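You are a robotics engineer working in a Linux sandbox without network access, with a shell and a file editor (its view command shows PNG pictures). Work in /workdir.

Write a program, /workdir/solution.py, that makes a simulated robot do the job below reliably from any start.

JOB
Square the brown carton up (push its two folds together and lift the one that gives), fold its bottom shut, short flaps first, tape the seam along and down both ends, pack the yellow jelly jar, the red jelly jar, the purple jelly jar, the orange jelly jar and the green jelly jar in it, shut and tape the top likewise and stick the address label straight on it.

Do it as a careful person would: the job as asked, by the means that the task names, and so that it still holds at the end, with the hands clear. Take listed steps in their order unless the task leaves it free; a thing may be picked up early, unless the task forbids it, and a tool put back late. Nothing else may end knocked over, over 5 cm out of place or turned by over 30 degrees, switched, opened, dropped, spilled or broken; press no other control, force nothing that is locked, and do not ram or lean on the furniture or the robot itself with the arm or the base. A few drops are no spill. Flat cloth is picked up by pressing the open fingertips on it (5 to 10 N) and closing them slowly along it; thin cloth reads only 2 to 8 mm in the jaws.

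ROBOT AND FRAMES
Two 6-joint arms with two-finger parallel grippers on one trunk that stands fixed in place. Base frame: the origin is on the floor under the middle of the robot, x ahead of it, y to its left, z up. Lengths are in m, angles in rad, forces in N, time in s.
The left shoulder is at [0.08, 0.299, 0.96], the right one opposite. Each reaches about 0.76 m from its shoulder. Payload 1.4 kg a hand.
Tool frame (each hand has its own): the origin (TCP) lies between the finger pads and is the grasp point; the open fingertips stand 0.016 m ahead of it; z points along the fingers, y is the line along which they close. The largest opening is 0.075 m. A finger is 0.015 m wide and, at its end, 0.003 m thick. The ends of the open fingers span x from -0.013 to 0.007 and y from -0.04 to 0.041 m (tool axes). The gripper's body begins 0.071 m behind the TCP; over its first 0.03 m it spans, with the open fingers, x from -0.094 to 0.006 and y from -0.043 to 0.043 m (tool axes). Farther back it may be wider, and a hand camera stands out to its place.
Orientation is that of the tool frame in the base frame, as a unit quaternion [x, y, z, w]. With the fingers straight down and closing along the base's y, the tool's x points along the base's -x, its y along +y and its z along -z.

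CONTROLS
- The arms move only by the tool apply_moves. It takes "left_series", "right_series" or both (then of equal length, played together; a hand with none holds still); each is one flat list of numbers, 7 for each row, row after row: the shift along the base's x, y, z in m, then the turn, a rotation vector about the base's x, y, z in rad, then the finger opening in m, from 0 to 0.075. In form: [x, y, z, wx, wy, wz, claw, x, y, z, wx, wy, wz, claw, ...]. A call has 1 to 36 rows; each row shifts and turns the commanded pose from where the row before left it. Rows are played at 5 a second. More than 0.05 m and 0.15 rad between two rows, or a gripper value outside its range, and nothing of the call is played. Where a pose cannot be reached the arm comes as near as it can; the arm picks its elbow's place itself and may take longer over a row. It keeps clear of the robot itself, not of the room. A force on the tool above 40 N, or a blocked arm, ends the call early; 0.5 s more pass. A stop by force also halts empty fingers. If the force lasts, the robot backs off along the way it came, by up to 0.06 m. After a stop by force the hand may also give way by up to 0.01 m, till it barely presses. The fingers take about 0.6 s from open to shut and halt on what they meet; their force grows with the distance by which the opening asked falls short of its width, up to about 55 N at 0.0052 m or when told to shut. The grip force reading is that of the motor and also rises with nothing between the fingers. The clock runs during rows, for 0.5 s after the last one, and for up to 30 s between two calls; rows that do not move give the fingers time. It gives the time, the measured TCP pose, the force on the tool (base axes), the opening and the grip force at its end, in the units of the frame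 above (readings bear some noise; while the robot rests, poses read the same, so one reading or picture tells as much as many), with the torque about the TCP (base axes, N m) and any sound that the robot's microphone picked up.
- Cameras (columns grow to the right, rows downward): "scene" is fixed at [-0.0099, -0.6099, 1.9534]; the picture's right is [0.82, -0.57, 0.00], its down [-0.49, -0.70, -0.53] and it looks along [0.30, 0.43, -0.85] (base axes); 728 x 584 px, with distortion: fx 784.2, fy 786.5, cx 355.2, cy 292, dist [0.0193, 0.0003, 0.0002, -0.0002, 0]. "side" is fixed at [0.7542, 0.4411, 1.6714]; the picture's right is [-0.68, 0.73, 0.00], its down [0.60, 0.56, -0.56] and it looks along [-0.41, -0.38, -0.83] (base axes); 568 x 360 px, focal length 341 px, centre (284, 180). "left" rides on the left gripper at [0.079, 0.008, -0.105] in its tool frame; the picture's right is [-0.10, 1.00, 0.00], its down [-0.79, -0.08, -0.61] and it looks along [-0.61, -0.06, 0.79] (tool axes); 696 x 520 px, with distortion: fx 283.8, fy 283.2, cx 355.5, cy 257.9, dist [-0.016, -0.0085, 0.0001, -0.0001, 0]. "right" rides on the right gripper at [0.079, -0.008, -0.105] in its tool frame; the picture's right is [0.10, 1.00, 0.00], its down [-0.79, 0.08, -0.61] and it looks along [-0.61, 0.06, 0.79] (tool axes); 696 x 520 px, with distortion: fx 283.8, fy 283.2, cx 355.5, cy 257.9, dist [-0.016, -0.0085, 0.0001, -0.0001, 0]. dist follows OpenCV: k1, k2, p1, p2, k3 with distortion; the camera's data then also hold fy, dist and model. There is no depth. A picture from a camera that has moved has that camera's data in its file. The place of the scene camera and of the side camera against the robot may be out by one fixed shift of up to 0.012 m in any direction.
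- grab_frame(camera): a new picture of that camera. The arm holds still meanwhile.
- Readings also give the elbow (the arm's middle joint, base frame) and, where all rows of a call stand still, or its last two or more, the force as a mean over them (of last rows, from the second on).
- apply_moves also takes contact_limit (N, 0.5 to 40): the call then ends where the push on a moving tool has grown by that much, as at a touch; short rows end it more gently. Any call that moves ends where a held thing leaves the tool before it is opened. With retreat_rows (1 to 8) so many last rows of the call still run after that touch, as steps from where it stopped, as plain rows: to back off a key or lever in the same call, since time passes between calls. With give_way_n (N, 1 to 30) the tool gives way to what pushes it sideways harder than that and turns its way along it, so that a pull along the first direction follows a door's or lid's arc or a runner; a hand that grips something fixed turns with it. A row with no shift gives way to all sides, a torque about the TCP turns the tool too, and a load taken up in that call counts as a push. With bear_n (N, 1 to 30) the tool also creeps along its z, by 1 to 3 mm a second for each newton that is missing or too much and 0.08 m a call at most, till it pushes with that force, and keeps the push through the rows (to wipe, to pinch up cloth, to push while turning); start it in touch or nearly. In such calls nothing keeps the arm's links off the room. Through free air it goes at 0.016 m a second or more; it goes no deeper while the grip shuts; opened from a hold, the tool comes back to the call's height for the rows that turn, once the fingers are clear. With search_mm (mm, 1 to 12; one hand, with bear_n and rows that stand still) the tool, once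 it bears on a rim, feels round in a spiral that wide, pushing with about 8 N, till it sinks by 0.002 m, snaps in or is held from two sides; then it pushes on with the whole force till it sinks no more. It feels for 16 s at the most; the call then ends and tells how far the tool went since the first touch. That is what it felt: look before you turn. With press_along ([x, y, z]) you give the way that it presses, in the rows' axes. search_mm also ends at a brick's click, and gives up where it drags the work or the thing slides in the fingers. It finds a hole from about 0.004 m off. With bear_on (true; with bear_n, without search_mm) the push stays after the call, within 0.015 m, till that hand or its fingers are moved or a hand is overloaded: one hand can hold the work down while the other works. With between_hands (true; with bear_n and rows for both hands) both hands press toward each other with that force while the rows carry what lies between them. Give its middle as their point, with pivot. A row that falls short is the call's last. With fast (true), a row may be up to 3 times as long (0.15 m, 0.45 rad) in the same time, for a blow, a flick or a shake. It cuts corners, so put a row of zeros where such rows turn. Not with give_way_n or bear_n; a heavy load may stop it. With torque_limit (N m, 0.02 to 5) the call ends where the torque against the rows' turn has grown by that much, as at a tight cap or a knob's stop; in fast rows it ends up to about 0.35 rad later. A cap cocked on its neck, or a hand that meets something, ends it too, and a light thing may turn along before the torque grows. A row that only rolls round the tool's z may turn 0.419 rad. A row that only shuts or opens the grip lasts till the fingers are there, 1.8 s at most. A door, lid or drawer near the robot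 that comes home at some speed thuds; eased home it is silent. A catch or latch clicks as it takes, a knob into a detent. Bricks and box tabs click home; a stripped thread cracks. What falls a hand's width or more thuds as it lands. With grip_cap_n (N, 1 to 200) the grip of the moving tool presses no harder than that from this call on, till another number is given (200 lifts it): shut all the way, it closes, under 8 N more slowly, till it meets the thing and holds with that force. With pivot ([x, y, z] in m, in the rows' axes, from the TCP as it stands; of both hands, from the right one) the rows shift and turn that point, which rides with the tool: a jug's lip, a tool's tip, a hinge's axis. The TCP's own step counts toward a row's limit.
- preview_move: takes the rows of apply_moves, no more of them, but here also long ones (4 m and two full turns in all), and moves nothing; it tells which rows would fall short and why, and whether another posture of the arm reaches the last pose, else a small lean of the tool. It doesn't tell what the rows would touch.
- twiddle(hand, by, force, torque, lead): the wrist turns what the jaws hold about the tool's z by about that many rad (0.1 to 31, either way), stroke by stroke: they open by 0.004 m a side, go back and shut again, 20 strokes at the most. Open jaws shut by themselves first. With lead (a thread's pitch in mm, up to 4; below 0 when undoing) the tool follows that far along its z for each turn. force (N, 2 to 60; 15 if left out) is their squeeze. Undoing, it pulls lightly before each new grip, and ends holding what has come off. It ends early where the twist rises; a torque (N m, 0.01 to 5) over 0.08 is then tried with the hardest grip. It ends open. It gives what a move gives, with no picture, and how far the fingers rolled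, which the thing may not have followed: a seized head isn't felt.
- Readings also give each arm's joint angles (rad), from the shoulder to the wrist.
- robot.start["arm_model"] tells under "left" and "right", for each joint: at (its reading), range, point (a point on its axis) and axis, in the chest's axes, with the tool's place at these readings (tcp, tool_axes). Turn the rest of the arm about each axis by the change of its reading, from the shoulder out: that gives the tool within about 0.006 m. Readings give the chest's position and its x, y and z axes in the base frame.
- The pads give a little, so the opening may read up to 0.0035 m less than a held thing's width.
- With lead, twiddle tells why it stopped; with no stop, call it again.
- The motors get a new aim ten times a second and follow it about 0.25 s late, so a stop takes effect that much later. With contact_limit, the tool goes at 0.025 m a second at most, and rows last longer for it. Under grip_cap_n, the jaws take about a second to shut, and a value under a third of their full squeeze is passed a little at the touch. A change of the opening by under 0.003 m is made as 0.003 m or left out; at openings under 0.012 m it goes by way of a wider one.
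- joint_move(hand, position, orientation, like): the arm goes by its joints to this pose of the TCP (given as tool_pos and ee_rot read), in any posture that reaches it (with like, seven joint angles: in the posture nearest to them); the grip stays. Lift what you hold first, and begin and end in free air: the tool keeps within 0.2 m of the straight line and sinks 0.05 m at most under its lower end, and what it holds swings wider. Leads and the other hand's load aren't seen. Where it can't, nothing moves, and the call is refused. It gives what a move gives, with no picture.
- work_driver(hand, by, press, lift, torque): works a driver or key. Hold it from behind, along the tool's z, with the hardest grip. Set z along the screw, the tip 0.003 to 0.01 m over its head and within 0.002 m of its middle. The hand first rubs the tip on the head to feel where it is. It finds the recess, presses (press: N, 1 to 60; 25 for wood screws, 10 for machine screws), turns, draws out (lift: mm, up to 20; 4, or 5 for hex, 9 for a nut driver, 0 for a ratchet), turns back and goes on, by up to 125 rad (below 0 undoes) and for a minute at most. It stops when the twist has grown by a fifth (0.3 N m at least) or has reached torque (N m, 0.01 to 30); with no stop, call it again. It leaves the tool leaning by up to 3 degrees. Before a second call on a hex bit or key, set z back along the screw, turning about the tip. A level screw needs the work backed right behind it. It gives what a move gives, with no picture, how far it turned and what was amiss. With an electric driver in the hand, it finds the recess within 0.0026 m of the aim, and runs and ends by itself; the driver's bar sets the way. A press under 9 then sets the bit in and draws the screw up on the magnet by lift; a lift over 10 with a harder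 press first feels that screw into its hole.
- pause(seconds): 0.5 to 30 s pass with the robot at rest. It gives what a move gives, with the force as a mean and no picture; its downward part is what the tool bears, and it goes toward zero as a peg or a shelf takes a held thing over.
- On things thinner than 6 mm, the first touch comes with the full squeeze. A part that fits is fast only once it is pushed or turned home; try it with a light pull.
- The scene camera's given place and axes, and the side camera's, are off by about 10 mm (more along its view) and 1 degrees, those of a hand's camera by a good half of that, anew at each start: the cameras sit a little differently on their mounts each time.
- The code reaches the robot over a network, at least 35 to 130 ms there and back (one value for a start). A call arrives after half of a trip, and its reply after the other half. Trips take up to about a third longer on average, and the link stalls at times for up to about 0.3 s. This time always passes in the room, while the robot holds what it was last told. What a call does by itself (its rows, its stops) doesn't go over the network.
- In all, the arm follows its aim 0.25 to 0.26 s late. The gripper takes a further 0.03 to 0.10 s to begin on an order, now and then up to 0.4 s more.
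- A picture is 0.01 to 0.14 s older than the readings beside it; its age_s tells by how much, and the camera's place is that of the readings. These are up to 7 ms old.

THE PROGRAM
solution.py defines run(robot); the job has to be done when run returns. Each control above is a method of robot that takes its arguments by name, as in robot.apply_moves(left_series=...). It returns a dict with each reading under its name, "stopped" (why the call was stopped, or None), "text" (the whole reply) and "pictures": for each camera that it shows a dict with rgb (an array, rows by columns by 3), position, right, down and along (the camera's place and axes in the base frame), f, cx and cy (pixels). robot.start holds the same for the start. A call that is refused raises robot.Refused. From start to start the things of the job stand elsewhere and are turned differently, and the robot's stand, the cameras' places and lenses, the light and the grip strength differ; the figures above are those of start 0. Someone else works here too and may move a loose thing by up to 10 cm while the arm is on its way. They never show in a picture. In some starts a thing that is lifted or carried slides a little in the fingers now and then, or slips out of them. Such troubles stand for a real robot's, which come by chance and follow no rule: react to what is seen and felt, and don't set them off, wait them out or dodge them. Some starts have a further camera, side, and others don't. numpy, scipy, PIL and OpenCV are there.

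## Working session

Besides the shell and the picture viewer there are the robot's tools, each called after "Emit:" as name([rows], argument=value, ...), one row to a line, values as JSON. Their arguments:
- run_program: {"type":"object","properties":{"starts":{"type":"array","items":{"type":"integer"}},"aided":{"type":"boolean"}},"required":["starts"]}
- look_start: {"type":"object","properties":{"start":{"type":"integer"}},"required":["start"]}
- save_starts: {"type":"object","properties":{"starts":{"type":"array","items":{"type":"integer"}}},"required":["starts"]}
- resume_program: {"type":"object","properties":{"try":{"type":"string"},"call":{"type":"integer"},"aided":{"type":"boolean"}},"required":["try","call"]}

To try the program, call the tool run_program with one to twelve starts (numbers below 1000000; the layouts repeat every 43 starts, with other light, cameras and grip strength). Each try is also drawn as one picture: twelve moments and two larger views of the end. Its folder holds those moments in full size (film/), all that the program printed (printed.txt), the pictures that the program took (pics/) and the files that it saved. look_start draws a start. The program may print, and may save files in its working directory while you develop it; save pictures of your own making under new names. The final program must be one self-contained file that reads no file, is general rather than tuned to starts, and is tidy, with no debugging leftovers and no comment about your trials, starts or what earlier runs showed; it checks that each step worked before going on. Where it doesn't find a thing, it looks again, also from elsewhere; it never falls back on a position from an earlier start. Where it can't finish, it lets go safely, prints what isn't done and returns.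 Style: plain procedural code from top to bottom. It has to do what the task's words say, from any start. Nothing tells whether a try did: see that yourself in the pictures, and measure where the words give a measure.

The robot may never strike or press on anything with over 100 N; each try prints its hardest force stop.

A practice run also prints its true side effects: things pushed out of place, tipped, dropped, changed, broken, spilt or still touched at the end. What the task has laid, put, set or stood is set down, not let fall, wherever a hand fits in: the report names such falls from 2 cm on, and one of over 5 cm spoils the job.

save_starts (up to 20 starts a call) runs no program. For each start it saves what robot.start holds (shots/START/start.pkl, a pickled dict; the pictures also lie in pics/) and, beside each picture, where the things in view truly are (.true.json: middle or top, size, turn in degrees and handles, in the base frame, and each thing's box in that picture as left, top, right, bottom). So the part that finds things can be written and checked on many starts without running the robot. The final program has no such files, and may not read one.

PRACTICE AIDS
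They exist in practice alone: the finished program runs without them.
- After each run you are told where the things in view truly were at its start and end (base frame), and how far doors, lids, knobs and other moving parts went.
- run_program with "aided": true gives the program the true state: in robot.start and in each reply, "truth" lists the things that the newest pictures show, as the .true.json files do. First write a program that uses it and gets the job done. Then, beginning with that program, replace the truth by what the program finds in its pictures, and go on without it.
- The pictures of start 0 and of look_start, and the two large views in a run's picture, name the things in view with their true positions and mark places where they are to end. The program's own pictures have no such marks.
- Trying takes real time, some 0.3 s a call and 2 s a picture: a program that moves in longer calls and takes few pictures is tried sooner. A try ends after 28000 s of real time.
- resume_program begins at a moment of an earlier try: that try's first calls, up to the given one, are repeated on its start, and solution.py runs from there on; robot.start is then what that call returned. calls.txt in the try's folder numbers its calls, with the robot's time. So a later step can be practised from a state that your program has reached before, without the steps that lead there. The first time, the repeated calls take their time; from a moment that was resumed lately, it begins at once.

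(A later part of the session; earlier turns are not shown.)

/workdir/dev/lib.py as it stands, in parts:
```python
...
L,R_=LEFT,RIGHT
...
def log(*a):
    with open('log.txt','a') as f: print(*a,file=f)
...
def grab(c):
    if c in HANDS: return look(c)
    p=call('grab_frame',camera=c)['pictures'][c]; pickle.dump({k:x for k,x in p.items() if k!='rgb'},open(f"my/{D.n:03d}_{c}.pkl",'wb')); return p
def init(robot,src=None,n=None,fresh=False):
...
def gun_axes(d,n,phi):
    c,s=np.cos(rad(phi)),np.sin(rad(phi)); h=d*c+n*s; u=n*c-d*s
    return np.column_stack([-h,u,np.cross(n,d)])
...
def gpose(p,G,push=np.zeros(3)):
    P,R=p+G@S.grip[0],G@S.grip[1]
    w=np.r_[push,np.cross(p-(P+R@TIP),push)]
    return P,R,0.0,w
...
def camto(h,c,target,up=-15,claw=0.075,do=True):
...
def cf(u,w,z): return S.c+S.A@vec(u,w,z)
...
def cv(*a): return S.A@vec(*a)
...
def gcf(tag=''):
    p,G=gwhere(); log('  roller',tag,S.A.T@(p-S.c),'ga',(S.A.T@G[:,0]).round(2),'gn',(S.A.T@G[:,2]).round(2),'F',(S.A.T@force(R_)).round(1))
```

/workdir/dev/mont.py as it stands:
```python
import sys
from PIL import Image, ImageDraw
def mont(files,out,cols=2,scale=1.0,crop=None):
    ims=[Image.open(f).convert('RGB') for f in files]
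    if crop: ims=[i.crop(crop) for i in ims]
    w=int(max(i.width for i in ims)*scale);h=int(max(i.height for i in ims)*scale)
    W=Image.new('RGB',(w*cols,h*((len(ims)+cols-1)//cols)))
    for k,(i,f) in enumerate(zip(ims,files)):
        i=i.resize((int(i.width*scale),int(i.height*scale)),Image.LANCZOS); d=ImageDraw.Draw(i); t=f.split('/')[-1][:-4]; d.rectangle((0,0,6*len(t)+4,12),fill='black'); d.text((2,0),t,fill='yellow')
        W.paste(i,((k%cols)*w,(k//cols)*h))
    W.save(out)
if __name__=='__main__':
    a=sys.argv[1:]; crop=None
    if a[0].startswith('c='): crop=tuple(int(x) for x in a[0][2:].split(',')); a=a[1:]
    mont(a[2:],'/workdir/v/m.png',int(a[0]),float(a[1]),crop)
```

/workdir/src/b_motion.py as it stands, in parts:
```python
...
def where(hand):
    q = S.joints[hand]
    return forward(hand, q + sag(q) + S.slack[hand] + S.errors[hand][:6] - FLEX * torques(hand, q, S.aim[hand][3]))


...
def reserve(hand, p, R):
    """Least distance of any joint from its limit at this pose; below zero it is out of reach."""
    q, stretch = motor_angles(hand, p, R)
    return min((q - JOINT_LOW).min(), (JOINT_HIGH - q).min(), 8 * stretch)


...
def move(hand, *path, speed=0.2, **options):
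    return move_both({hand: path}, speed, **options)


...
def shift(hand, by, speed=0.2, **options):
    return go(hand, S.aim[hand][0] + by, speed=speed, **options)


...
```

```bash
cd /workdir; cat src/a_base.py src/b_motion.py; cat last.sh two.sh
```

```text
from types import SimpleNamespace

import cv2
import numpy as np
from scipy import ndimage
from scipy.linalg import block_diag
from scipy.optimize import least_squares
from scipy.sparse import coo_matrix
from scipy.sparse.csgraph import connected_components
from scipy.spatial.transform import Rotation

LEFT, RIGHT = "left", "right"
HANDS = (LEFT, RIGHT)
SIDE = {LEFT: 1.0, RIGHT: -1.0}
EX, EY, EZ = np.eye(3)
rad = np.radians


# ---------------------------------------------------------------- small geometry

def vec(*values):
    return np.array(values, float)


def unit(v):
    return np.asarray(v, float) / np.linalg.norm(v)


def turn(rotvec):
    return Rotation.from_rotvec(rotvec).as_matrix()


def rotvec(R):
    return Rotation.from_matrix(R).as_rotvec()


def rot_x(a):
    c, s = np.cos(a), np.sin(a)
    return np.array([[1, 0, 0], [0, c, -s], [0, s, c]])


def rot_y(a):
    c, s = np.cos(a), np.sin(a)
    return np.array([[c, 0, s], [0, 1, 0], [-s, 0, c]])


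def rot_z(a):
    c, s = np.cos(a), np.sin(a)
    return np.array([[c, -s, 0], [s, c, 0], [0, 0, 1]])


def tool_axes(z, x):
    """Tool orientation with the fingers along z and the camera's side toward x."""
    z = unit(z)
    x = unit(np.asarray(x, float) - z * np.dot(x, z))
    return np.column_stack([x, np.cross(z, x), z])


def pointing(yaw=0.0, tilt=0.0, roll=0.0):
    """Fingers down, tilted outward along the heading yaw, then rolled (degrees)."""
    return rot_z(rad(yaw)) @ rot_y(-rad(tilt)) @ np.diag([-1.0, 1.0, -1.0]) @ rot_z(-rad(roll))


# ---------------------------------------------------------------- arm kinematics
# Joints: base yaw, shoulder, elbow, wrist pitch, wrist yaw, roll.

ARM_BASE = {LEFT: vec(0.06, 0.3, 0.96), RIGHT: vec(0.06, -0.3, 0.96)}
SHOULDER, UPPER_ARM, FOREARM, WRIST = 0.02, 0.264, vec(0.245, 0, 0.06), 0.074
WRIST_TO_TCP = vec(0.044, 0, 0.1663)
TOOL_AT_ZERO = rot_y(np.pi / 2)
JOINT_LOW = vec(-2.5, -1.536, 0.035, -1.536, -1.536, -2.059)
JOINT_HIGH = vec(2.5, 2.059, 3.054, 1.536, 1.536, 2.059)
BACKLASH = rad([0.135, 0, 0, 0, 0.03, 0.035])
STIFFNESS = vec(80, 80, 80, 10, 10, 10)
FLEX = rad([0.03, 0.03, 0.025, 0.25, 0.65, 0.3])
WIDE, TIP, NO_PUSH, NO_LOAD = 0.075, vec(0, 0, 0.016), np.zeros(6), (0.0, np.zeros(3))


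def forward(hand, q):
    A = rot_z(q[0])
    p = ARM_BASE[hand] + A[:, 0] * SHOULDER
    A = A @ rot_y(q[1])
    p = p + A[:, 2] * UPPER_ARM
    A = A @ rot_y(q[2] - np.pi / 2)
    p = p + A @ FOREARM
    A = A @ rot_y(q[3])
    R = A @ rot_z(q[4]) @ rot_x(q[5]) @ TOOL_AT_ZERO
    return p + A[:, 0] * WRIST + R @ WRIST_TO_TCP, R


def inverse(hand, p, R):
    """Joint angles for a pose, and by how much the arm could still stretch."""
    w = p - R @ WRIST_TO_TCP - ARM_BASE[hand]
    yaw = np.arctan2(w[1], w[0])
    M = rot_z(-yaw) @ R @ TOOL_AT_ZERO.T
    side = np.arcsin(np.clip(M[1, 0], -1, 1))
    pitch = (np.arctan2(-M[2, 0], M[0, 0]) + np.pi / 2) % (2 * np.pi) - np.pi / 2
    N = (rot_y(pitch) @ rot_z(side)).T @ M
    out = np.hypot(w[0], w[1]) - WRIST * np.cos(pitch) - SHOULDER
    up = w[2] + WRIST * np.sin(pitch)
    a, b, d = UPPER_ARM, np.linalg.norm(FOREARM), np.hypot(out, up)
    shoulder = np.pi / 2 - np.arctan2(up, out) - np.arccos(np.clip((a * a + d * d - b * b) / (2 * a * d), -1, 1))
    elbow = np.arccos(np.clip((d * d - a * a - b * b) / (2 * a * b), -1, 1)) + np.arctan2(FOREARM[2], FOREARM[0])
    q = vec(yaw, shoulder, elbow, pitch - shoulder - elbow + np.pi / 2, side, np.arctan2(N[2, 1], N[1, 1]))
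    return q, a + b - d


def joint_readings(hand, reply):
    j, s = reply[hand + "_joint angles"], SIDE[hand]
    return vec(-s * j[0], j[1], j[3], j[4], s * (j[5] - np.pi / 2), -s * j[6])


def sag(q):
    """How far the links hang behind their motors under the arm's own weight."""
    forearm = q[1] + q[2] - np.pi / 2
    pitch = forearm + q[3]
    on_yaw = -0.48 * np.sin(pitch) * np.sin(q[4])
    on_pitch = np.cos(pitch) * (1.14 + 0.48 * np.cos(q[4]))
    on_elbow = on_pitch + 20.3 * (rot_y(forearm) @ FOREARM)[0]
    on_shoulder = on_elbow + 8.5 * np.sin(q[1])
    return rad([0, 0.3 + 0.03 * on_shoulder, 0.15 + 0.025 * on_elbow, 0.25 * on_pitch + 0.15 * np.tanh(on_pitch / 0.03),
                0.65 * on_yaw + 0.06 * np.tanh(on_yaw / 0.03), 0])


# ---------------------------------------------------------------- cameras

def lens(picture):
    K = np.array([[picture["f"], 0, picture["cx"]], [0, picture.get("fy", picture["f"]), picture["cy"]], [0, 0, 1]])
    return K, np.array(picture.get("dist", np.zeros(5)), float)


def camera_axes(picture):
    return Rotation.from_matrix(np.column_stack([picture["right"], picture["down"], picture["along"]])).as_matrix()


def normalised(picture, pixels):
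    K, dist = lens(picture)
    xy = cv2.undistortPoints(np.asarray(pixels, float).reshape(-1, 1, 2), K, dist).reshape(-1, 2)
    return np.column_stack([xy, np.ones(len(xy))])


def features(picture):
    grey = cv2.createCLAHE(2.0, (6, 6)).apply(cv2.cvtColor(picture["rgb"], cv2.COLOR_RGB2GRAY))
    mask = np.full(grey.shape, 255, np.uint8)
    fingers = np.array([[-105, -55], [-55, -55], [-60, 100], [50, 100], [45, -55], [95, -55],
                        [235, 110], [205, 400], [-235, 400], [-255, 110]])
    cv2.fillPoly(mask, [(fingers * picture["f"] / 284 + [picture["cx"], picture["cy"]]).astype(np.int32)], 0)
    points, descriptors = cv2.SIFT_create(1800, contrastThreshold=0.02).detectAndCompute(grey, mask)
    if len(points) < 10:
        return np.zeros((0, 3)), np.zeros((0, 128), np.float32)
    return normalised(picture, [k.pt for k in points]), np.sqrt(descriptors / descriptors.sum(1, keepdims=True))


def matches(a, b):
    """Index pairs of the features that two pictures share and that fit one rigid motion."""
    if min(len(a[0]), len(b[0])) < 10:
        return []
    likeness = a[1] @ b[1].T
    rows, best = np.arange(len(likeness)), likeness.argmax(1)
    mutual = likeness.argmax(0)[best] == rows
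    first = likeness[rows, best].copy()
    likeness[rows, best] = 0
    keep = np.flatnonzero(mutual & (1 - first < 0.6 * (1 - likeness.max(1))))
    if len(keep) < 15:
        return []
    _, fits = cv2.findEssentialMat(a[0][keep, :2], b[0][best[keep], :2], np.eye(3), cv2.RANSAC, 0.999, 0.003, 400)
    if fits is None or fits.sum() < 12:
        return []
    return [(k, best[k]) for k in keep[fits[:, 0] > 0]]


def tracks(views):
    """For each feature seen in several views: its ray in each view, and which views show it."""
    found = [features(v) for v in views]
    first = np.cumsum([0] + [len(f[0]) for f in found])
    links = np.array([(first[i] + a, first[j] + b) for i in range(len(views)) for j in range(i)
                      for a, b in matches(found[i], found[j])], int).reshape(-1, 2)
    count, track = connected_components(coo_matrix((np.ones(len(links)), links.T), (first[-1], first[-1])), False)
    view = np.repeat(np.arange(len(views)), np.diff(first))
    rays, seen = np.ones((count, len(views), 3)), np.zeros((count, len(views)), int)
    rays[track, view] = np.vstack([f[0] for f in found])
    np.add.at(seen, (track, view), 1)
    keep = (seen.max(1) == 1) & (seen.sum(1) >= 2)
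    return rays[keep], seen[keep] > 0


def hand_camera_pose(view, errors):
    """True place and axes of a hand's camera, given that arm's twelve errors."""
    q = view["joints"]
    p, R = forward(view["hand"], q + sag(q) + view["slack"] + errors[:6])
    return p + R @ (view["mount"][0] + errors[6:9]), R @ turn(errors[9:12]) @ view["mount"][1]


def solve_errors(views):
    """Bundle adjustment: the joint offsets and camera mounts under which all shared features line up."""
    n = len(views)
    rays, seen = tracks(views)
    spread = np.r_[np.tile(np.r_[rad([2, 0.2, 0.2, 4, 4, 3]), [0.004] * 3, rad([0.5] * 3)], 2),
                   np.tile([0.0003] * 3 + [0.001] * 3, n)]

    def poses(x):
        out = [hand_camera_pose(v, x[:12] if v["hand"] == LEFT else x[12:24]) for v in views]
        own = x[24:].reshape(n, 6)
        return np.array([c for c, _ in out]) + own[:, :3], turn(own[:, 3:]) @ np.array([A for _, A in out])

    x = np.zeros(len(spread))
    for step, scale in enumerate(np.repeat([20, 8, 3, 1.5, 1.0, 0.7, 0.7], 4)):
        place, axes = poses(x)
        if step <= 16 and step % 4 == 0:
            d = np.einsum("nij,pnj->pni", axes, rays / np.linalg.norm(rays, axis=2, keepdims=True))
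            across = (np.eye(3) - d[..., None] * d[..., None, :]) * seen[..., None, None]
            points = np.linalg.solve(across.sum(1) + 1e-9 * np.eye(3), (across @ place[..., None]).sum(1))[..., 0]
        offset = points[:, None] - place
        local = np.einsum("nji,pnj->pni", axes, offset)
        depth = np.maximum(local[..., 2:], 0.05)
        miss = 284 * (local[..., :2] / depth - rays[..., :2])
        size = np.linalg.norm(miss, axis=2)
        ahead = ~(seen & (local[..., 2] < 0.08)).any(1, keepdims=True)
        w = seen * ahead / np.hypot(scale, size)
        by_point = 284 * (w[..., None] / depth)[..., None] * (
            axes.transpose(0, 2, 1)[:, :2] - (local[..., :2] / depth)[..., None] * axes[:, None, :, 2])
        by_pose = np.concatenate([-by_point, np.cross(by_point, offset[:, :, None])], 3)
        miss *= w[..., None]
        slack = np.linalg.inv(np.einsum("pnki,pnkj->pij", by_point, by_point) + 0.25 * np.eye(3))
        shared = np.einsum("pnki,pnkj->pnij", by_pose, by_point).reshape(len(rays), 6 * n, 3)
        pull = np.einsum("pnki,pnk->pi", by_point, miss)
        H = block_diag(*np.einsum("pnki,pnkj->nij", by_pose, by_pose)) - np.tensordot(shared @ slack, shared, ([0, 2], [0, 2]))
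        g = np.einsum("pnki,pnk->ni", by_pose, miss).ravel() - np.einsum("pai,pi->a", shared @ slack, pull)
        chain = np.eye(6 * n, len(x), 24)
        for k in range(24):
            p, A = poses(x + 1e-5 * (np.arange(len(x)) == k))
            chain[:, k] = np.column_stack([p - place, rotvec(A @ axes.transpose(0, 2, 1))]).ravel() / 1e-5
        H = chain.T @ H @ chain + np.diag(spread ** -2)
        dx = -np.linalg.solve(H, chain.T @ g + x / spread ** 2)
        x += dx
        points -= np.einsum("pij,pj->pi", slack, pull + np.einsum("pai,a->pi", shared, chain @ dx))
    fits = seen & ahead & (size < 1.0)
    return {LEFT: x[:12], RIGHT: x[12:24]}, np.linalg.inv(H)[:24, :24], points[fits.sum(1) >= 3]


# ---------------------------------------------------------------- moving the arms
# Poses are given as they truly are; the arm's errors are taken out on the way to the robot.

S = SimpleNamespace()


class Trouble(Exception):
    """A step did not work."""


def begin(robot):
    S.robot, S.reply = robot, robot.start
    S.errors = {h: np.zeros(12) for h in HANDS}
    S.joints = {h: joint_readings(h, S.reply) for h in HANDS}
    S.slack = {h: np.zeros(6) for h in HANDS}
    S.trim = {h: np.zeros(6) for h in HANDS}
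    S.load = {h: NO_LOAD for h in HANDS}
    S.aim = {h: (None, None, WIDE, NO_PUSH) for h in HANDS}
    S.command = {h: read_pose(h) for h in HANDS}
    S.aim = {h: (*where(h), min(opening(h), WIDE), NO_PUSH) for h in HANDS}


def call(name, **arguments):
    reply = getattr(S.robot, name)(**arguments)
    S.reply = {**S.reply, **reply} if name == "grab_frame" else reply
    for h in HANDS:
        q = joint_readings(h, S.reply)
        S.slack[h] = np.clip(S.slack[h] - (q - S.joints[h]), -BACKLASH, BACKLASH)
        S.joints[h] = q
    return reply


def read_pose(hand):
    return np.array(S.reply[hand + "_tool_pos"]), Rotation.from_quat(S.reply[hand + "_ee_rot"]).as_matrix()


def where(hand):
    q = S.joints[hand]
    return forward(hand, q + sag(q) + S.slack[hand] + S.errors[hand][:6] - FLEX * torques(hand, q, S.aim[hand][3]))


def opening(hand):
    return S.reply[hand + "_opening"]


def force(hand):
    return np.array(S.reply.get(hand + "_mean force", S.reply[hand + "_ft_force"]))


def motor_angles(hand, p, R):
    q, stretch = inverse(hand, p, R)
    return q - sag(q) - S.errors[hand][:6], stretch


def reserve(hand, p, R):
    """Least distance of any joint from its limit at this pose; below zero it is out of reach."""
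    q, stretch = motor_angles(hand, p, R)
    return min((q - JOINT_LOW).min(), (JOINT_HIGH - q).min(), 8 * stretch)


def jacobian(hand, q):
    """Motion of the fingertips and turn of the hand per joint."""
    p, R = forward(hand, q)
    moved = [forward(hand, q + 1e-5 * d) for d in np.eye(6)]
    return np.column_stack([np.r_[p1 - p + (R1 - R) @ TIP, rotvec(R1 @ R.T)] for p1, R1 in moved]) / 1e-5


def torques(hand, q, push):
    """What the joints exert to push with the fingertips and to bear the hand's load."""
    weight, middle = S.load[hand]
    lever = forward(hand, q)[1] @ (middle - TIP)
    return jacobian(hand, q).T @ (push + weight * np.r_[EZ, np.cross(lever, EZ)])


def command_for(hand, p, R, push):
    """The pose to command so that the soft arm rests at p, R while it exerts push."""
    q = motor_angles(hand, p, R)[0]
    if push.any() or S.load[hand][0]:
        q = q + torques(hand, q, push) * (1 / STIFFNESS + FLEX)
    return forward(hand, np.clip(q + S.trim[hand], JOINT_LOW, JOINT_HIGH))


def pose(hand, p=None, R=None, claw=None, push=None):
    """A waypoint; what is left out stays as the hand is aimed now."""
    if push is not None and len(push) == 3:
        push = np.r_[push, 0, 0, 0]
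    return tuple(old if new is None else new for old, new in zip(S.aim[hand], (p, R, claw, push)))


def blend(a, b, share):
    return a[0] + share * (b[0] - a[0]), turn(share * rotvec(b[1] @ a[1].T)) @ a[1]


def between(a, b, share):
    return *blend(a, b, share), b[2], a[3] + share * (b[3] - a[3])


def rows_along(paths, speed):
    """Rows for hands that pass their waypoints together, at speed m/s."""
    rows, last = {h: [] for h in paths}, {h: S.aim[h] for h in paths}
    for k in range(max(map(len, paths.values()))):
        goal = {h: path[min(k, len(path) - 1)] for h, path in paths.items()}
        count = max(max(np.linalg.norm(goal[h][0] - last[h][0]) / (speed / 5), np.linalg.norm(goal[h][3] - last[h][3]) / 3,
                        np.linalg.norm(rotvec(goal[h][1] @ last[h][1].T)) / min(0.13, 0.05 + speed / 2)) for h in paths)
        count = max(1, int(np.ceil(count - 1e-6)))
        for h in paths:
            rows[h] += [between(last[h], goal[h], (i + 1) / count) for i in range(count)]
        last = goal
    return rows


def swing(hand, goal, start=None):
    """Waypoints that take the arm to a pose by turning each joint evenly."""
    q0, q1 = (inverse(hand, *w[:2])[0] for w in (start or S.aim[hand], goal))
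    return [(*forward(hand, q), *goal[2:]) for q in np.linspace(q0, q1, 1 + max(1, int(abs(q1 - q0).max() / 0.25)))[1:]]


def play(rows, **options):
    """Plays the rows and tells why they were stopped, or None."""
    for first in range(0, len(next(iter(rows.values()))), 36):
        series, commands = {}, {}
        for h in rows:
            commands[h], numbers = [S.command[h]], []
            for p, R, claw, push in rows[h][first:first + 36]:
                (p0, R0), (p1, R1) = commands[h][-1], command_for(h, p, R, push)
                share = 1 / max(1, np.linalg.norm(p1 - p0) / 0.049, np.linalg.norm(rotvec(R1 @ R0.T)) / 0.148)
                shift, spin = share * (p1 - p0), share * rotvec(R1 @ R0.T)
                commands[h].append((p0 + shift, turn(spin) @ R0))
                numbers += [*shift, *spin, np.clip(claw, 0, WIDE)]
            series[h + "_series"] = [float(v) for v in numbers]
        stopped = call("apply_moves", **series, **options)["stopped"]
        for h in rows:
            aims = [S.aim[h]] + rows[h][first:first + 36]
            S.command[h], S.aim[h] = commands[h][-1], aims[-1]
            if stopped:
                places = np.array([c[0] for c in commands[h]])
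                along = np.linspace(0, len(places) - 1.001, 20 * len(places))
                fine = np.column_stack([np.interp(along, np.arange(len(places)), column) for column in places.T])
                k, share = divmod(along[np.linalg.norm(fine - read_pose(h)[0], axis=1).argmin()], 1)
                S.command[h] = blend(commands[h][int(k)], commands[h][int(k) + 1], share)
                S.aim[h] = between(aims[int(k)], aims[int(k) + 1], share)
        if stopped:
            return stopped
    return None


def move_both(paths, speed=0.2, **options):
    return play(rows_along(paths, speed), **options)


def move(hand, *path, speed=0.2, **options):
    return move_both({hand: path}, speed, **options)


def go(hand, p=None, R=None, claw=None, push=None, speed=0.2, **options):
    return move(hand, pose(hand, p, R, claw, push), speed=speed, **options)


def shift(hand, by, speed=0.2, **options):
    return go(hand, S.aim[hand][0] + by, speed=speed, **options)


def settle(*hands, within=0.0015):
    """Nudges the motors until friction no longer keeps the hands off their aims."""
    for _ in range(4):
        off = [h for h in hands if np.linalg.norm(where(h)[0] - S.aim[h][0]) > within]
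        if not off:
            return
        for h in off:
            miss = inverse(h, *S.aim[h][:2])[0] - inverse(h, *where(h))[0]
            S.trim[h] = np.clip(S.trim[h] + 0.8 * miss, -0.08, 0.08)
        move_both({h: [S.aim[h]] * 2 for h in off})


def anchor(hand):
    """In free air: makes the robot's commanded pose known again."""
    S.trim[hand] = np.zeros(6)
    S.command[hand] = p, R = command_for(hand, *S.aim[hand][:2], S.aim[hand][3])
    call("joint_move", hand=hand, position=p.tolist(), orientation=Rotation.from_matrix(R).as_quat().tolist())


def look(hand, picture=None):
    """A picture of a hand's camera with what is needed to place it."""
    view = dict(picture or call("grab_frame", camera=hand)["pictures"][hand])
    p, R = forward(hand, S.joints[hand])
    view.update(hand=hand, joints=S.joints[hand], slack=S.slack[hand],
                mount=(R.T @ (view["position"] - p), R.T @ camera_axes(view)))
    return place_view(view)


def place_view(view):
    view["place"], view["axes"] = hand_camera_pose(view, S.errors[view["hand"]])
    return view


# x, y, z of the left hand, its tilt outward, its lean and its roll; the right hand mirrors them.
SURVEY = [(0.29, 0.42, 1.00, -8, 0, -35), (0.29, 0.44, 0.95, 25, -15, 10), (0.43, 0.34, 1.04, 30, -15, -50),
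          (0.35, 0.24, 0.95, 35, -35, -90), (0.39, 0.15, 0.97, 10, -30, -70), (0.47, 0.20, 1.02, 27, -5, 80),
          (0.37, 0.27, 0.93, 25, -10, 70), (0.24, 0.23, 0.95, 50, 25, 80), (0.30, 0.22, 1.02, 5, 10, 0)]


def survey_pose(hand, x, y, z, tilt, lean, roll):
    s = SIDE[hand]
    R = rot_z(np.arctan2(s * (y - 0.3), x - 0.06)) @ rot_y(-rad(tilt)) @ rot_x(rad(s * lean)) @ pointing() @ rot_z(rad(s * roll))
    return vec(x, s * y, z), R, WIDE, NO_PUSH


def calibrate():
    """Looks over the table from many sides and learns the arms' errors from the pictures."""
    views = [look(h, S.robot.start["pictures"][h]) for h in HANDS]
    for entry in SURVEY:
        move_both({h: [survey_pose(h, *entry)] * 2 for h in HANDS})
        views += [look(h) for h in HANDS]
    S.errors, S.doubt, S.points = solve_errors(views)
    S.aim = {h: (*where(h), WIDE, NO_PUSH) for h in HANDS}
    return [place_view(v) for v in views]
#!/bin/bash
# usage: last.sh cols scale [crop] : prints the log of the newest run, montage of its pictures
R=$(ls -d /workdir/runs/* | sort -V | tail -1); echo $R; cat $R/log.txt | cut -c1-${W:-260} | tail -${N:-60}; rm -f /workdir/v/m.png
[ -n "$1" ] && python3 /workdir/dev/mont.py $3 $1 $2 $R/my/*.png
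#!/bin/bash
# side + scene crops of the newest run
R=$(ls -d /workdir/runs/* | sort -V | tail -1); python3 - $R "$@" <<'P'
import sys,glob
from PIL import Image,ImageDraw
R=sys.argv[1]; cols=int(sys.argv[2]) if len(sys.argv)>2 else 4; sc=float(sys.argv[3]) if len(sys.argv)>3 else 1
ims=[]
for f in sorted(glob.glob(R+'/my/*.png')):
    im=Image.open(f)
    if 'side' in f: im=im.crop((200,70,440,260))
    elif 'scene' in f: im=im.crop((220,190,500,412))
    im=im.resize((int(480*sc),int(380*sc)),Image.LANCZOS); ImageDraw.Draw(im).text((2,2),f.split('/')[-1],fill='yellow'); ims.append(im)
w,h=ims[0].size; cols=min(cols,len(ims)); o=Image.new('RGB',(w*cols,h*((len(ims)+cols-1)//cols)))
for i,im in enumerate(ims): o.paste(im,(i%cols*w,i//cols*h))
o.save('/workdir/v/m.png')
P
```

```bash
cd /workdir; ls runs/062*; cat runs/062*/log.txt | cut -c1-250; cat dev/search1.py | head -70
```

```text
calls.txt
film
film.png
hist.pkl
log.txt
my
pics
printed.txt
replies.pkl
solution.py
  !reserve right -0.36 [ 1.29 -0.16  1.8   1.9  -1.23 -0.55]
#102 [167] R[0.304 -0.125 1.099] e[1 2 -1] r2 F[-1 2 -4] o22 g56 C[0.363 0.08 0.866] y-130 t90 bb:90 bw:91 fb:90 lb:90 lt:-1 lw:89 rb:90
#103 [168] settle R[0.305 -0.121 1.097] e[2 5 -4] r3 F[2 -2 -6] o22 g56 C[0.363 0.08 0.866] y-130 t90 bb:90 bw:91 fb:90 lb:90 lt:-1 lw:89 rb:90
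#104 [169] settle R[0.305 -0.12 1.098] e[2 6 -2] r4 F[2 2 -6] o22 g56 C[0.363 0.08 0.866] y-130 t90 bb:90 bw:91 fb:90 lb:90 lt:-1 lw:89 rb:90
#105 [170] settle R[0.305 -0.121 1.099] e[2 6 -2] r4 F[4 -2 -6] o22 g56 C[0.363 0.08 0.866] y-130 t90 bb:90 bw:91 fb:90 lb:90 lt:-1 lw:89 rb:90
#106 [171] settle R[0.306 -0.12 1.099] e[3 6 -1] r2 F[3 0 -6] o22 g56 C[0.363 0.08 0.866] y-130 t90 bb:90 bw:91 fb:90 lb:90 lt:-1 lw:89 rb:90
  roller  [ 0.062 -0.004  0.039] ga [-0.58 -0.01 -0.82] gn [ 0.01 -1.    0.01] F [-1.8  1.9 -5.9]
#107 [173] R[0.301 -0.133 1.083] e[-2 -7 6] r4 F[-1 1 2] o22 g57 heard:rip C[0.363 0.08 0.866] y-130 t90 bb:90 bw:91 fb:90 lb:90 lt:-1 lw:89 rb:90
  roller  [0.091 0.006 0.01 ] ga [-0.5   0.02 -0.87] gn [ 0.   -1.   -0.02] F [-0.1 -1.7  2.4]
#108 [174] R[0.308 -0.121 1.084] e[-4 -7 6] r4 F[0 -2 0] o22 g56 C[0.363 0.08 0.866] y-130 t90 bb:90 bw:91 fb:90 lb:90 lt:-1 lw:89 rb:90
  roller  [0.078 0.005 0.009] ga [-0.49  0.02 -0.87] gn [ 0.01 -1.   -0.03] F [1.8 1.1 0.2]
#109 [176] R[0.319 -0.104 1.083] e[-5 -6 6] r4 F[0 -4 0] o22 g56 heard:rip C[0.363 0.08 0.866] y-130 t90 bb:90 bw:91 fb:90 lb:90 lt:-1 lw:89 rb:90
  roller  [0.057 0.003 0.009] ga [-0.49  0.02 -0.87] gn [ 0.01 -1.   -0.03] F [ 3.   2.5 -0.1]
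#110 [177] R[0.331 -0.09 1.084] e[-5 -8 6] r4 F[-1 -2 1] o22 g56 heard:rip C[0.363 0.08 0.866] y-130 t90 bb:90 bw:91 fb:90 lb:90 lt:-1 lw:89 rb:90
  roller  [0.039 0.005 0.01 ] ga [-0.49  0.02 -0.87] gn [ 0.01 -1.   -0.03] F [2.1 0.7 1.3]
#111 [178] R[0.342 -0.073 1.083] e[-6 -7 6] r4 F[-1 -1 0] o22 g56 heard:rip C[0.363 0.08 0.866] y-130 t90 bb:90 bw:91 fb:90 lb:90 lt:-1 lw:89 rb:90
  roller  [0.019 0.004 0.009] ga [-0.49  0.03 -0.87] gn [ 0.01 -1.   -0.03] F [ 1.7 -0.4  0.3]
#113 [181] R[0.343 -0.069 1.113] e[-4 -3 2] r3 F[0 -5 -7] o22 g56 C[0.363 0.08 0.866] y-130 t90 bb:90 bt:1 bw:91 fb:90 lb:90 lw:89 rb:90
  roller  [0.014 0.001 0.04 ] ga [-0.5   0.01 -0.87] gn [ 0.01 -1.   -0.02] F [ 4.   3.5 -6.9]
import sys; sys.path.insert(0,'/workdir/dev')
from lib import *
S.errors={h:np.zeros(12) for h in HANDS}
def res(h,p,R):
    q,st=inverse(h,p,R); return min((q-JOINT_LOW).min(),(JOINT_HIGH-q).min(),8*st-0.1)
def gp(g,p,G): return p+G@g[0],G@g[1]
def best(g,p,d,n,phis):
    o=[]
    for phi in phis:
        P,R=gp(g,p,gun_axes(d,n,phi)); r=res(R_,P,R)
        cam=P+R@vec(0.09,0,-0.11); body=P+R@vec(-0.044,0,-0.12)
        r=min(r,4*(np.hypot(*(cam-ARM_BASE[R_])[:2])-0.10),4*(np.hypot(*(P-ARM_BASE[R_])[:2])-0.16))
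        o.append((r,phi))
    return max(o)
out=[]
for flip in (0,1):
 for tilt in ((0,20,40,55) if not flip else (0,20,40)):
  for back in (0.185,):
   g=(vec(-back,0.025,0),pointing(0,tilt,180*flip)); rows=[]
   for az in range(0,360,15):
    d=azv(az)
    for cx in (0.42,0.47,0.52):
     for cy in (-0.15,-0.08,0,0.08):
      m=[]
      for H in (0.18,0.107):
        c=vec(cx,cy,T+H)
        m+=[best(g,c-d*0.125-EZ*0.05,EZ,-d,(10,25,40,55)),best(g,c-d*0.125,EZ,-d,(10,25,40,55)),best(g,c+EZ*0.011,d,EZ,(40,60,80,100,120)),best(g,c+d*0.125,-EZ,d,(80,100,120)),best(g,c+d*0.125-EZ*0.05,-EZ,d,(80,100,120))]
        if min(m)[0]<-0.1: break
      rows.append((round(min(m)[0],2),az,cx,cy,[x[1] for x in m]))
   rows.sort(reverse=True); print('flip',flip,'tilt',tilt)
   seen=set()
   for r in rows:
     if r[1] not in seen and len(seen)<(9 if r[0]>0.15 else 2): seen.add(r[1]); print('  ',r)
```

```bash
cd /workdir; cat >> dev/lib.py <<'E'
def gmove(pts,speed=0.04):
    "pts: (u,z,phi_top,push(u,z))"
    u=S.A[:,0]
    return move(R_,*[gpose(cf(p[0],0,p[1]),gun_axes(-u,EZ,p[2]),cv(p[3][0],0,p[3][1]) if len(p)>3 else np.zeros(3)) for p in pts],speed=speed)
def gres(u,z,phi): return round(reserve(R_,*gpose(cf(u,0,z),gun_axes(-S.A[:,0],EZ,phi))[:2]),2)
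E
cat > solution.py <<'E'
import sys; sys.path.insert(0,'/workdir/dev')
from lib import *
@main
def run(robot):
    init(robot,'062',111)
    for x,z in ((0.12,-0.05),(0.1,0.01),(0,0.01),(-0.11,0.01),(-0.17,0.01),(-0.16,-0.04),(-0.125,-0.05)):
        log(x,z,[(p,gres(x,z,p)) for p in (40,60,80,90,100,110,120,130,140)])
    p,R=where(L); go(L,p+vec(0,0,0.05),push=NO_PUSH,speed=0.05)
    camto(L,cf(-0.03,-0.25,0.14),cf(0,0,0))
    grab(L); grab('side')
    for x in (-0.03,-0.06,-0.09):
        gmove([(x,0.012,123,(0,-4))]); gcf()
    gmove([(-0.1,0.012,123,(0,-1)),(-0.11,0.014,123),(-0.17,0.014,123)]); gcf()
    grab(L); grab('side')
E
```

```text
(no output)
```

Emit:
resume_program(try="runs/062_start17", call=111, aided=true)

```text
start 17: the program ran to its end; ended at 187 s after 10 calls; force stops 0; side effects: pc gun is still touched; picture: runs/063_start17/film.png
truly, at the start (base frame, m): brown carton middle [0.445, 0.085, 0.742], turned -90.0 degrees; jelly jar middle [0.331, 0.439, 0.772], turned 65.0 degrees; brown carton inside top [0.4, 0.085, 0.818], turned -90.0 degrees; jelly jar middle [0.409, 0.342, 0.772], turned -115.0 degrees; jelly jar middle [0.426, 0.441, 0.772], turned -154.0 degrees; jelly jar middle [0.51, -0.43, 0.772], turned -110.0 degrees; jelly jar middle [0.369, -0.496, 0.772], turned 27.0 degrees; address label middle [0.54, 0.305, 0.815], turned -90.0 degrees; red tape gun middle [0.489, -0.303, 0.769], turned 5.0 degrees; parcel twine middle [0.61, -0.49, 0.778], turned -90.0 degrees; brown carton right bottom flap middle [0.36, -0.1, 0.744], turned to -0.0 degrees (shut 90.0, open 0.0); gift tag box middle [0.57, 0.535, 0.755], turned -82.0 degrees; brown carton right wall middle [0.445, -0.1, 0.744],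 turned to 2.0 degrees (shut 90.0, open 0.0); brown carton back bottom flap middle [0.356, -0.065, 0.751], turned to 0.0 degrees (shut 90.0, open 0.0); brown carton back wall middle [0.445, -0.065, 0.751], turned to 178.0 degrees (shut 90.0, open 0.0); label feeder middle [0.566, 0.305, 0.777], turned -90.0 degrees
truly, at the end (base frame, m): brown carton middle [0.363, 0.08, 0.866], turned -130.0 degrees; jelly jar middle [0.331, 0.439, 0.772], turned 65.0 degrees; brown carton inside top [0.422, 0.031, 0.911], turned -130.0 degrees; jelly jar middle [0.409, 0.342, 0.772], turned -115.0 degrees; jelly jar middle [0.426, 0.441, 0.772], turned -154.0 degrees; jelly jar middle [0.51, -0.43, 0.772], turned -110.0 degrees; jelly jar middle [0.369, -0.496, 0.772], turned 27.0 degrees; address label middle [0.54, 0.305, 0.815], turned -90.0 degrees; brown carton front bottom flap middle [0.392, 0.056, 0.917], turned to 90.3 degrees (shut 90.0, open 0.0); red tape gun middle [0.344, -0.074, 1.026], turned 46.0 degrees; brown carton left bottom flap middle [0.468, 0.087, 0.913], turned to 90.0 degrees (shut 90.0, open 0.0); brown carton back bottom flap middle [0.45, 0.005, 0.917], turned to 89.9 degrees (shut 90.0, open 0.0); brown carton right bottom flap middle [0.375, -0.027, 0.913], turned to 90.0 degrees (shut 90.0, open 0.0); brown carton left wall middle [0.493, 0.116, 0.866], turned to 88.9 degrees (shut 90.0, open 0.0); brown carton back wall middle [0.48, -0.02, 0.866], turned to 91.1 degrees (shut 90.0, open 0.0); brown carton right wall middle [0.35, -0.056, 0.866], turned to 88.9 degrees (shut 90.0, open 0.0)
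truly, parts that move: brown carton right bottom flap turns from 90 (shut) to 0 (open) degrees: -0 at the start, -0 to 90 on the way, 90 at the end; brown carton right wall turns from 90 (shut) to 0 (open) degrees: 2 at the start, 2 to 88.9 on the way, 88.9 at the end; brown carton back bottom flap turns from 90 (shut) to 0 (open) degrees: 0 at the start, 0 to 90.1 on the way, 89.9 at the end; brown carton back wall turns from 90 (shut) to 0 (open) degrees: 178 at the start, 91 to 178 on the way, 91.1 at the end; brown carton left bottom flap turns from 90 (shut) to 0 (open) degrees: 89.8 at the start, 89.8 to 90 on the way, 90 at the end; brown carton left wall turns from 90 (shut) to 0 (open) degrees: 89 at the start, 88.9 to 89 on the way, 88.9 at the end; brown carton front bottom flap turns from 90 (shut) to 0 (open) degrees: 90.1 at the start, 90.1 to 90.3 on the way, 90.3 at the end; brown carton left top flap turns from 90 (shut) to 0 (open) degrees: -1.3 at the start, -1.3 to -1.3 on the way, -1.3 at the end
```

```bash
cd /workdir; ./last.sh 2 0.9
```

```text
/workdir/runs/063_start17
0.12 -0.05 [(40, np.float64(-1.12)), (60, np.float64(-0.99)), (80, np.float64(-0.39)), (90, np.float64(-0.18)), (100, np.float64(0.0)), (110, np.float64(0.17)), (120, np.float64(0.31)), (130, np.float64(0.26)), (140, np.float64(0.21))]
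0.1 0.01 [(40, np.float64(-1.2)), (60, np.float64(-1.08)), (80, np.float64(-0.73)), (90, np.float64(-0.44)), (100, np.float64(-0.23)), (110, np.float64(-0.04)), (120, np.float64(0.13)), (130, np.float64(0.26)), (140, np.float64(0.2))]
0 0.01 [(40, np.float64(-1.66)), (60, np.float64(-1.18)), (80, np.float64(-0.82)), (90, np.float64(-0.73)), (100, np.float64(-0.37)), (110, np.float64(-0.02)), (120, np.float64(0.27)), (130, np.float64(0.26)), (140, np.float64(0.22))]
-0.11 0.01 [(40, np.float64(-2.51)), (60, np.float64(-1.99)), (80, np.float64(-1.34)), (90, np.float64(-0.97)), (100, np.float64(-0.59)), (110, np.float64(-0.34)), (120, np.float64(0.16)), (130, np.float64(0.28)), (140, np.float64(0.25))]
-0.17 0.01 [(40, np.float64(-2.98)), (60, np.float64(-2.45)), (80, np.float64(-1.77)), (90, np.float64(-1.4)), (100, np.float64(-1.0)), (110, np.float64(-0.59)), (120, np.float64(-0.18)), (130, np.float64(0.24)), (140, np.float64(0.26))]
-0.16 -0.04 [(40, np.float64(-2.83)), (60, np.float64(-2.26)), (80, np.float64(-1.57)), (90, np.float64(-1.18)), (100, np.float64(-0.78)), (110, np.float64(-0.37)), (120, np.float64(0.04)), (130, np.float64(0.29)), (140, np.float64(0.26))]
-0.125 -0.05 [(40, np.float64(-2.54)), (60, np.float64(-1.98)), (80, np.float64(-1.28)), (90, np.float64(-0.9)), (100, np.float64(-0.5)), (110, np.float64(-0.21)), (120, np.float64(0.31)), (130, np.float64(0.28)), (140, np.float64(0.25))]
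#112 [180] L[0.465 0.116 0.973] e[0 0 -5] r1 F[5 -3 2] o52 g0 C[0.363 0.08 0.866] y-130 t90 bb:90 bw:91 fb:90 lb:90 lt:-1 lw:89 rb:90
#113 [182] L[0.387 0.12 0.978] e[86 0 -4] r34 F[2 0 1] o75 g0 left hand out of reach, :row 5 (row 5: the arm would meet the other arm; short by 0.011 m and 0.087 rad) C[0.363 0.08 0.866] y-130 t90 bb:90 bw:91 fb:90 lb:90 lw:89 rb:90 rw:89
#116 [184] R[0.342 -0.073 1.084] e[-23 -31 6] r4 F[0 -2 1] o22 g55 right hand out of reach,:row 1 (row 1: the arm would meet the other arm; short by 0.007 m and 0.0 rad) C[0.363 0.08 0.866] y-130 t90 bb:90 bw:91 fb:90 lb:90 lw:89 rb:90 rw:89
  roller  [0.018 0.004 0.01 ] ga [-0.49  0.03 -0.87] gn [ 0.01 -1.   -0.03] F [1.4 0.9 0.6]
#117 [184] R[0.342 -0.073 1.084] e[-40 -55 6] r4 F[-1 -1 0] o22 g56 right hand out of reach,:row 1 (row 1: the arm would meet the other arm; short by 0.007 m and 0.0 rad) C[0.363 0.08 0.866] y-130 t90 bb:90 bw:91 fb:90 lb:90 lw:89 rb:90 rw:89
  roller  [0.018 0.004 0.01 ] ga [-0.49  0.03 -0.87] gn [ 0.01 -1.   -0.03] F [1.5 0.2 0.4]
#118 [185] R[0.342 -0.073 1.084] e[-58 -80 6] r4 F[-2 0 0] o22 g56 right hand out of reach,:row 1 (row 1: the arm would meet the other arm; short by 0.008 m and 0.0 rad) C[0.363 0.08 0.866] y-130 t90 bb:90 bw:91 fb:90 lb:90 lw:89 rb:90 rw:89
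  roller  [0.018 0.004 0.01 ] ga [-0.49  0.03 -0.87] gn [ 0.01 -1.   -0.03] F [ 1.3 -1.1  0.4]
  !reserve right -0.06 [ 1.06  1.13  0.24  1.58 -1.23 -1.17]
#119 [186] R[0.342 -0.072 1.082] e[-105 -145 2] r4 F[-1 -1 1] o22 g55 right hand out of reach,:row 1 (row 1: the arm would meet the other arm; short by 0.012 m and 0.07 rad) C[0.363 0.08 0.866] y-130 t90 bb:90 bw:91 fb:90 lb:90 lw:89 rb:90 rw:89
  roller  [0.019 0.003 0.008] ga [-0.49  0.02 -0.87] gn [ 0.01 -1.   -0.03] F [ 1.1 -0.3  1.2]
```

View /workdir/v/m.png

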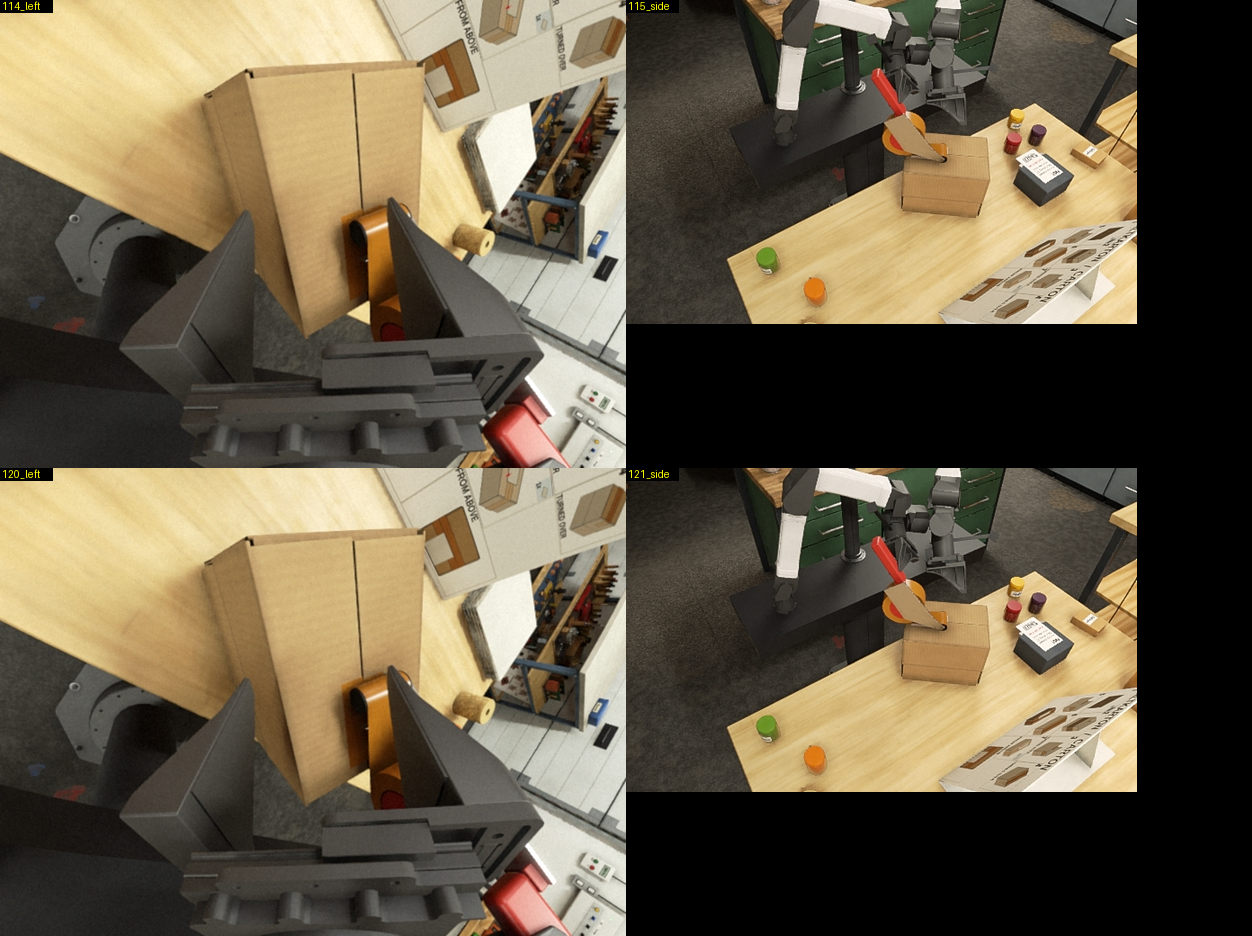

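```bash
cd /workdir; cat > solution.py <<'E'
import sys; sys.path.insert(0,'/workdir/dev')
from lib import *
@main
def run(robot):
    init(robot,'062',111)
    p,R=where(L); go(L,p+vec(0,0,0.05),push=NO_PUSH,speed=0.05); shift(L,vec(0,0.15,0.03))
    camto(L,cf(-0.24,-0.2,0.08),cf(-0.12,0,0),up=15)
    grab(L)
    for x in (-0.03,-0.09):
        gmove([(x,0.012,123,(0,-4))]); gcf()
    gmove([(-0.1,0.012,123,(0,-1)),(-0.11,0.014,123),(-0.18,0.014,125)]); gcf()
    grab(L)
    for z in (0.0,-0.015,-0.03):
        gmove([(-0.18,z,127)]); gcf(); 
    grab(L); grab('side')
E
```

```text
(no output)
```

Emit:
resume_program(try="runs/062_start17", call=111)

```text
start 17: the program ran to its end; ended at 196 s after 13 calls; force stops 0; side effects: pc gun is still touched; picture: runs/064_start17/film.png
truly, at the start (base frame, m): brown carton middle [0.445, 0.085, 0.742], turned -90.0 degrees; jelly jar middle [0.331, 0.439, 0.772], turned 65.0 degrees; brown carton inside top [0.4, 0.085, 0.818], turned -90.0 degrees; jelly jar middle [0.409, 0.342, 0.772], turned -115.0 degrees; jelly jar middle [0.426, 0.441, 0.772], turned -154.0 degrees; jelly jar middle [0.51, -0.43, 0.772], turned -110.0 degrees; jelly jar middle [0.369, -0.496, 0.772], turned 27.0 degrees; address label middle [0.54, 0.305, 0.815], turned -90.0 degrees; red tape gun middle [0.489, -0.303, 0.769], turned 5.0 degrees; parcel twine middle [0.61, -0.49, 0.778], turned -90.0 degrees; brown carton right bottom flap middle [0.36, -0.1, 0.744], turned to -0.0 degrees (shut 90.0, open 0.0); gift tag box middle [0.57, 0.535, 0.755], turned -82.0 degrees; brown carton right wall middle [0.445, -0.1, 0.744], turned to 2.0 degrees (shut 90.0, open 0.0); brown carton back bottom flap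 middle [0.356, -0.065, 0.751], turned to 0.0 degrees (shut 90.0, open 0.0); brown carton back wall middle [0.445, -0.065, 0.751], turned to 178.0 degrees (shut 90.0, open 0.0); label feeder middle [0.566, 0.305, 0.777], turned -90.0 degrees
truly, at the end (base frame, m): brown carton middle [0.363, 0.08, 0.866], turned -130.0 degrees; jelly jar middle [0.331, 0.439, 0.772], turned 65.0 degrees; brown carton inside top [0.422, 0.031, 0.911], turned -130.0 degrees; jelly jar middle [0.409, 0.342, 0.772], turned -115.0 degrees; jelly jar middle [0.426, 0.441, 0.772], turned -154.0 degrees; jelly jar middle [0.51, -0.43, 0.772], turned -110.0 degrees; jelly jar middle [0.369, -0.496, 0.772], turned 27.0 degrees; address label middle [0.54, 0.305, 0.815], turned -90.0 degrees; red tape gun middle [0.455, 0.063, 1.008], turned 42.0 degrees; brown carton left wall middle [0.493, 0.116, 0.866], turned to 88.9 degrees (shut 90.0, open 0.0); brown carton front bottom flap middle [0.392, 0.056, 0.917], turned to 90.3 degrees (shut 90.0, open 0.0); brown carton left bottom flap middle [0.468, 0.087, 0.913], turned to 90.0 degrees (shut 90.0, open 0.0); brown carton back bottom flap middle [0.45, 0.005, 0.917], turned to 89.9 degrees (shut 90.0, open 0.0); brown carton right bottom flap middle [0.375, -0.027, 0.913], turned to 90.0 degrees (shut 90.0, open 0.0); brown carton left top flap middle [0.493, 0.117, 0.782], turned to -1.3 degrees (shut 90.0, open 0.0); label feeder middle [0.566, 0.305, 0.777], turned -90.0 degrees
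truly, parts that move: brown carton right bottom flap turns from 90 (shut) to 0 (open) degrees: -0 at the start, -0 to 90 on the way, 90 at the end; brown carton right wall turns from 90 (shut) to 0 (open) degrees: 2 at the start, 2 to 88.9 on the way, 88.9 at the end; brown carton back bottom flap turns from 90 (shut) to 0 (open) degrees: 0 at the start, 0 to 89.9 on the way, 89.9 at the end; brown carton back wall turns from 90 (shut) to 0 (open) degrees: 178 at the start, 91.1 to 178 on the way, 91.1 at the end; brown carton left bottom flap turns from 90 (shut) to 0 (open) degrees: 90 at the start, 90 to 90 on the way, 90 at the end; brown carton left wall turns from 90 (shut) to 0 (open) degrees: 88.9 at the start, 88.9 to 88.9 on the way, 88.9 at the end; brown carton front bottom flap turns from 90 (shut) to 0 (open) degrees: 90.3 at the start, 90.3 to 90.3 on the way, 90.3 at the end; brown carton left top flap turns from 90 (shut) to 0 (open) degrees: -1.3 at the start, -1.3 to -1.3 on the way, -1.3 at the end
```

```bash
cd /workdir; ./last.sh 2 0.9
```

```text
/workdir/runs/064_start17
#112 [180] L[0.464 0.116 0.971] e[0 0 -6] r1 F[-6 3 -2] o52 g0 
#113 [182] L[0.467 0.265 1.006] e[3 -1 -1] r0 F[4 0 2] o52 g0 
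#114 [184] L[0.456 0.258 0.916] e[1 -1 -2] r1 F[5 -2 2] o75 g0 
#116 [186] R[0.359 -0.049 1.083] e[-6 -8 5] r4 F[0 -3 0] o22 g56 heard:rip 
  roller  [-0.011  0.005  0.01 ] ga [-0.5   0.03 -0.87] gn [ 0.   -1.   -0.03] F [ 2.2  1.9 -0.3]
#117 [189] R[0.394 0. 1.083] e[-6 -7 6] r4 F[-1 -4 0] o22 g56 heard:rip, rip 
  roller  [-0.07   0.004  0.009] ga [-0.49  0.03 -0.87] gn [ 0.   -1.   -0.03] F [ 3.4  1.5 -0.5]
  !reserve right -0.05 [ 1.06  1.14  0.24  1.53 -1.24 -1.17]
#118 [192] R[0.443 0.07 1.072] e[-7 -6 -3] r1 F[-2 0 -5] o22 g56 
  roller  [-0.168 -0.002  0.008] ga [-0.56  0.   -0.83] gn [ 0.01 -1.   -0.01] F [ 1.  -1.1 -4.8]
  !reserve right -0.01 [ 1.06  1.15  0.24  1.5  -1.24 -1.17]
#120 [194] R[0.442 0.068 1.062] e[-5 -4 6] r3 F[2 9 0] o22 g56 
  roller  [-0.167 -0.001 -0.   ] ga [-0.56  0.01 -0.83] gn [ 0.   -1.   -0.01] F [-8.5 -3.7 -0.1]
#121 [195] R[0.441 0.065 1.06 ] e[-5 -7 20] r3 F[2 6 1] o22 g56 
  roller  [-0.169  0.009  0.003] ga [-0.59  0.05 -0.81] gn [-0.01 -1.   -0.05] F [-6.3 -2.   1.4]
#122 [196] R[0.44 0.063 1.057] e[-6 -9 32] r5 F[1 7 2] o22 g55 heard:snap 
  roller  [-0.171  0.015  0.004] ga [-0.61  0.07 -0.79] gn [-0.03 -1.   -0.07] F [-6.6 -3.   1.9]
```

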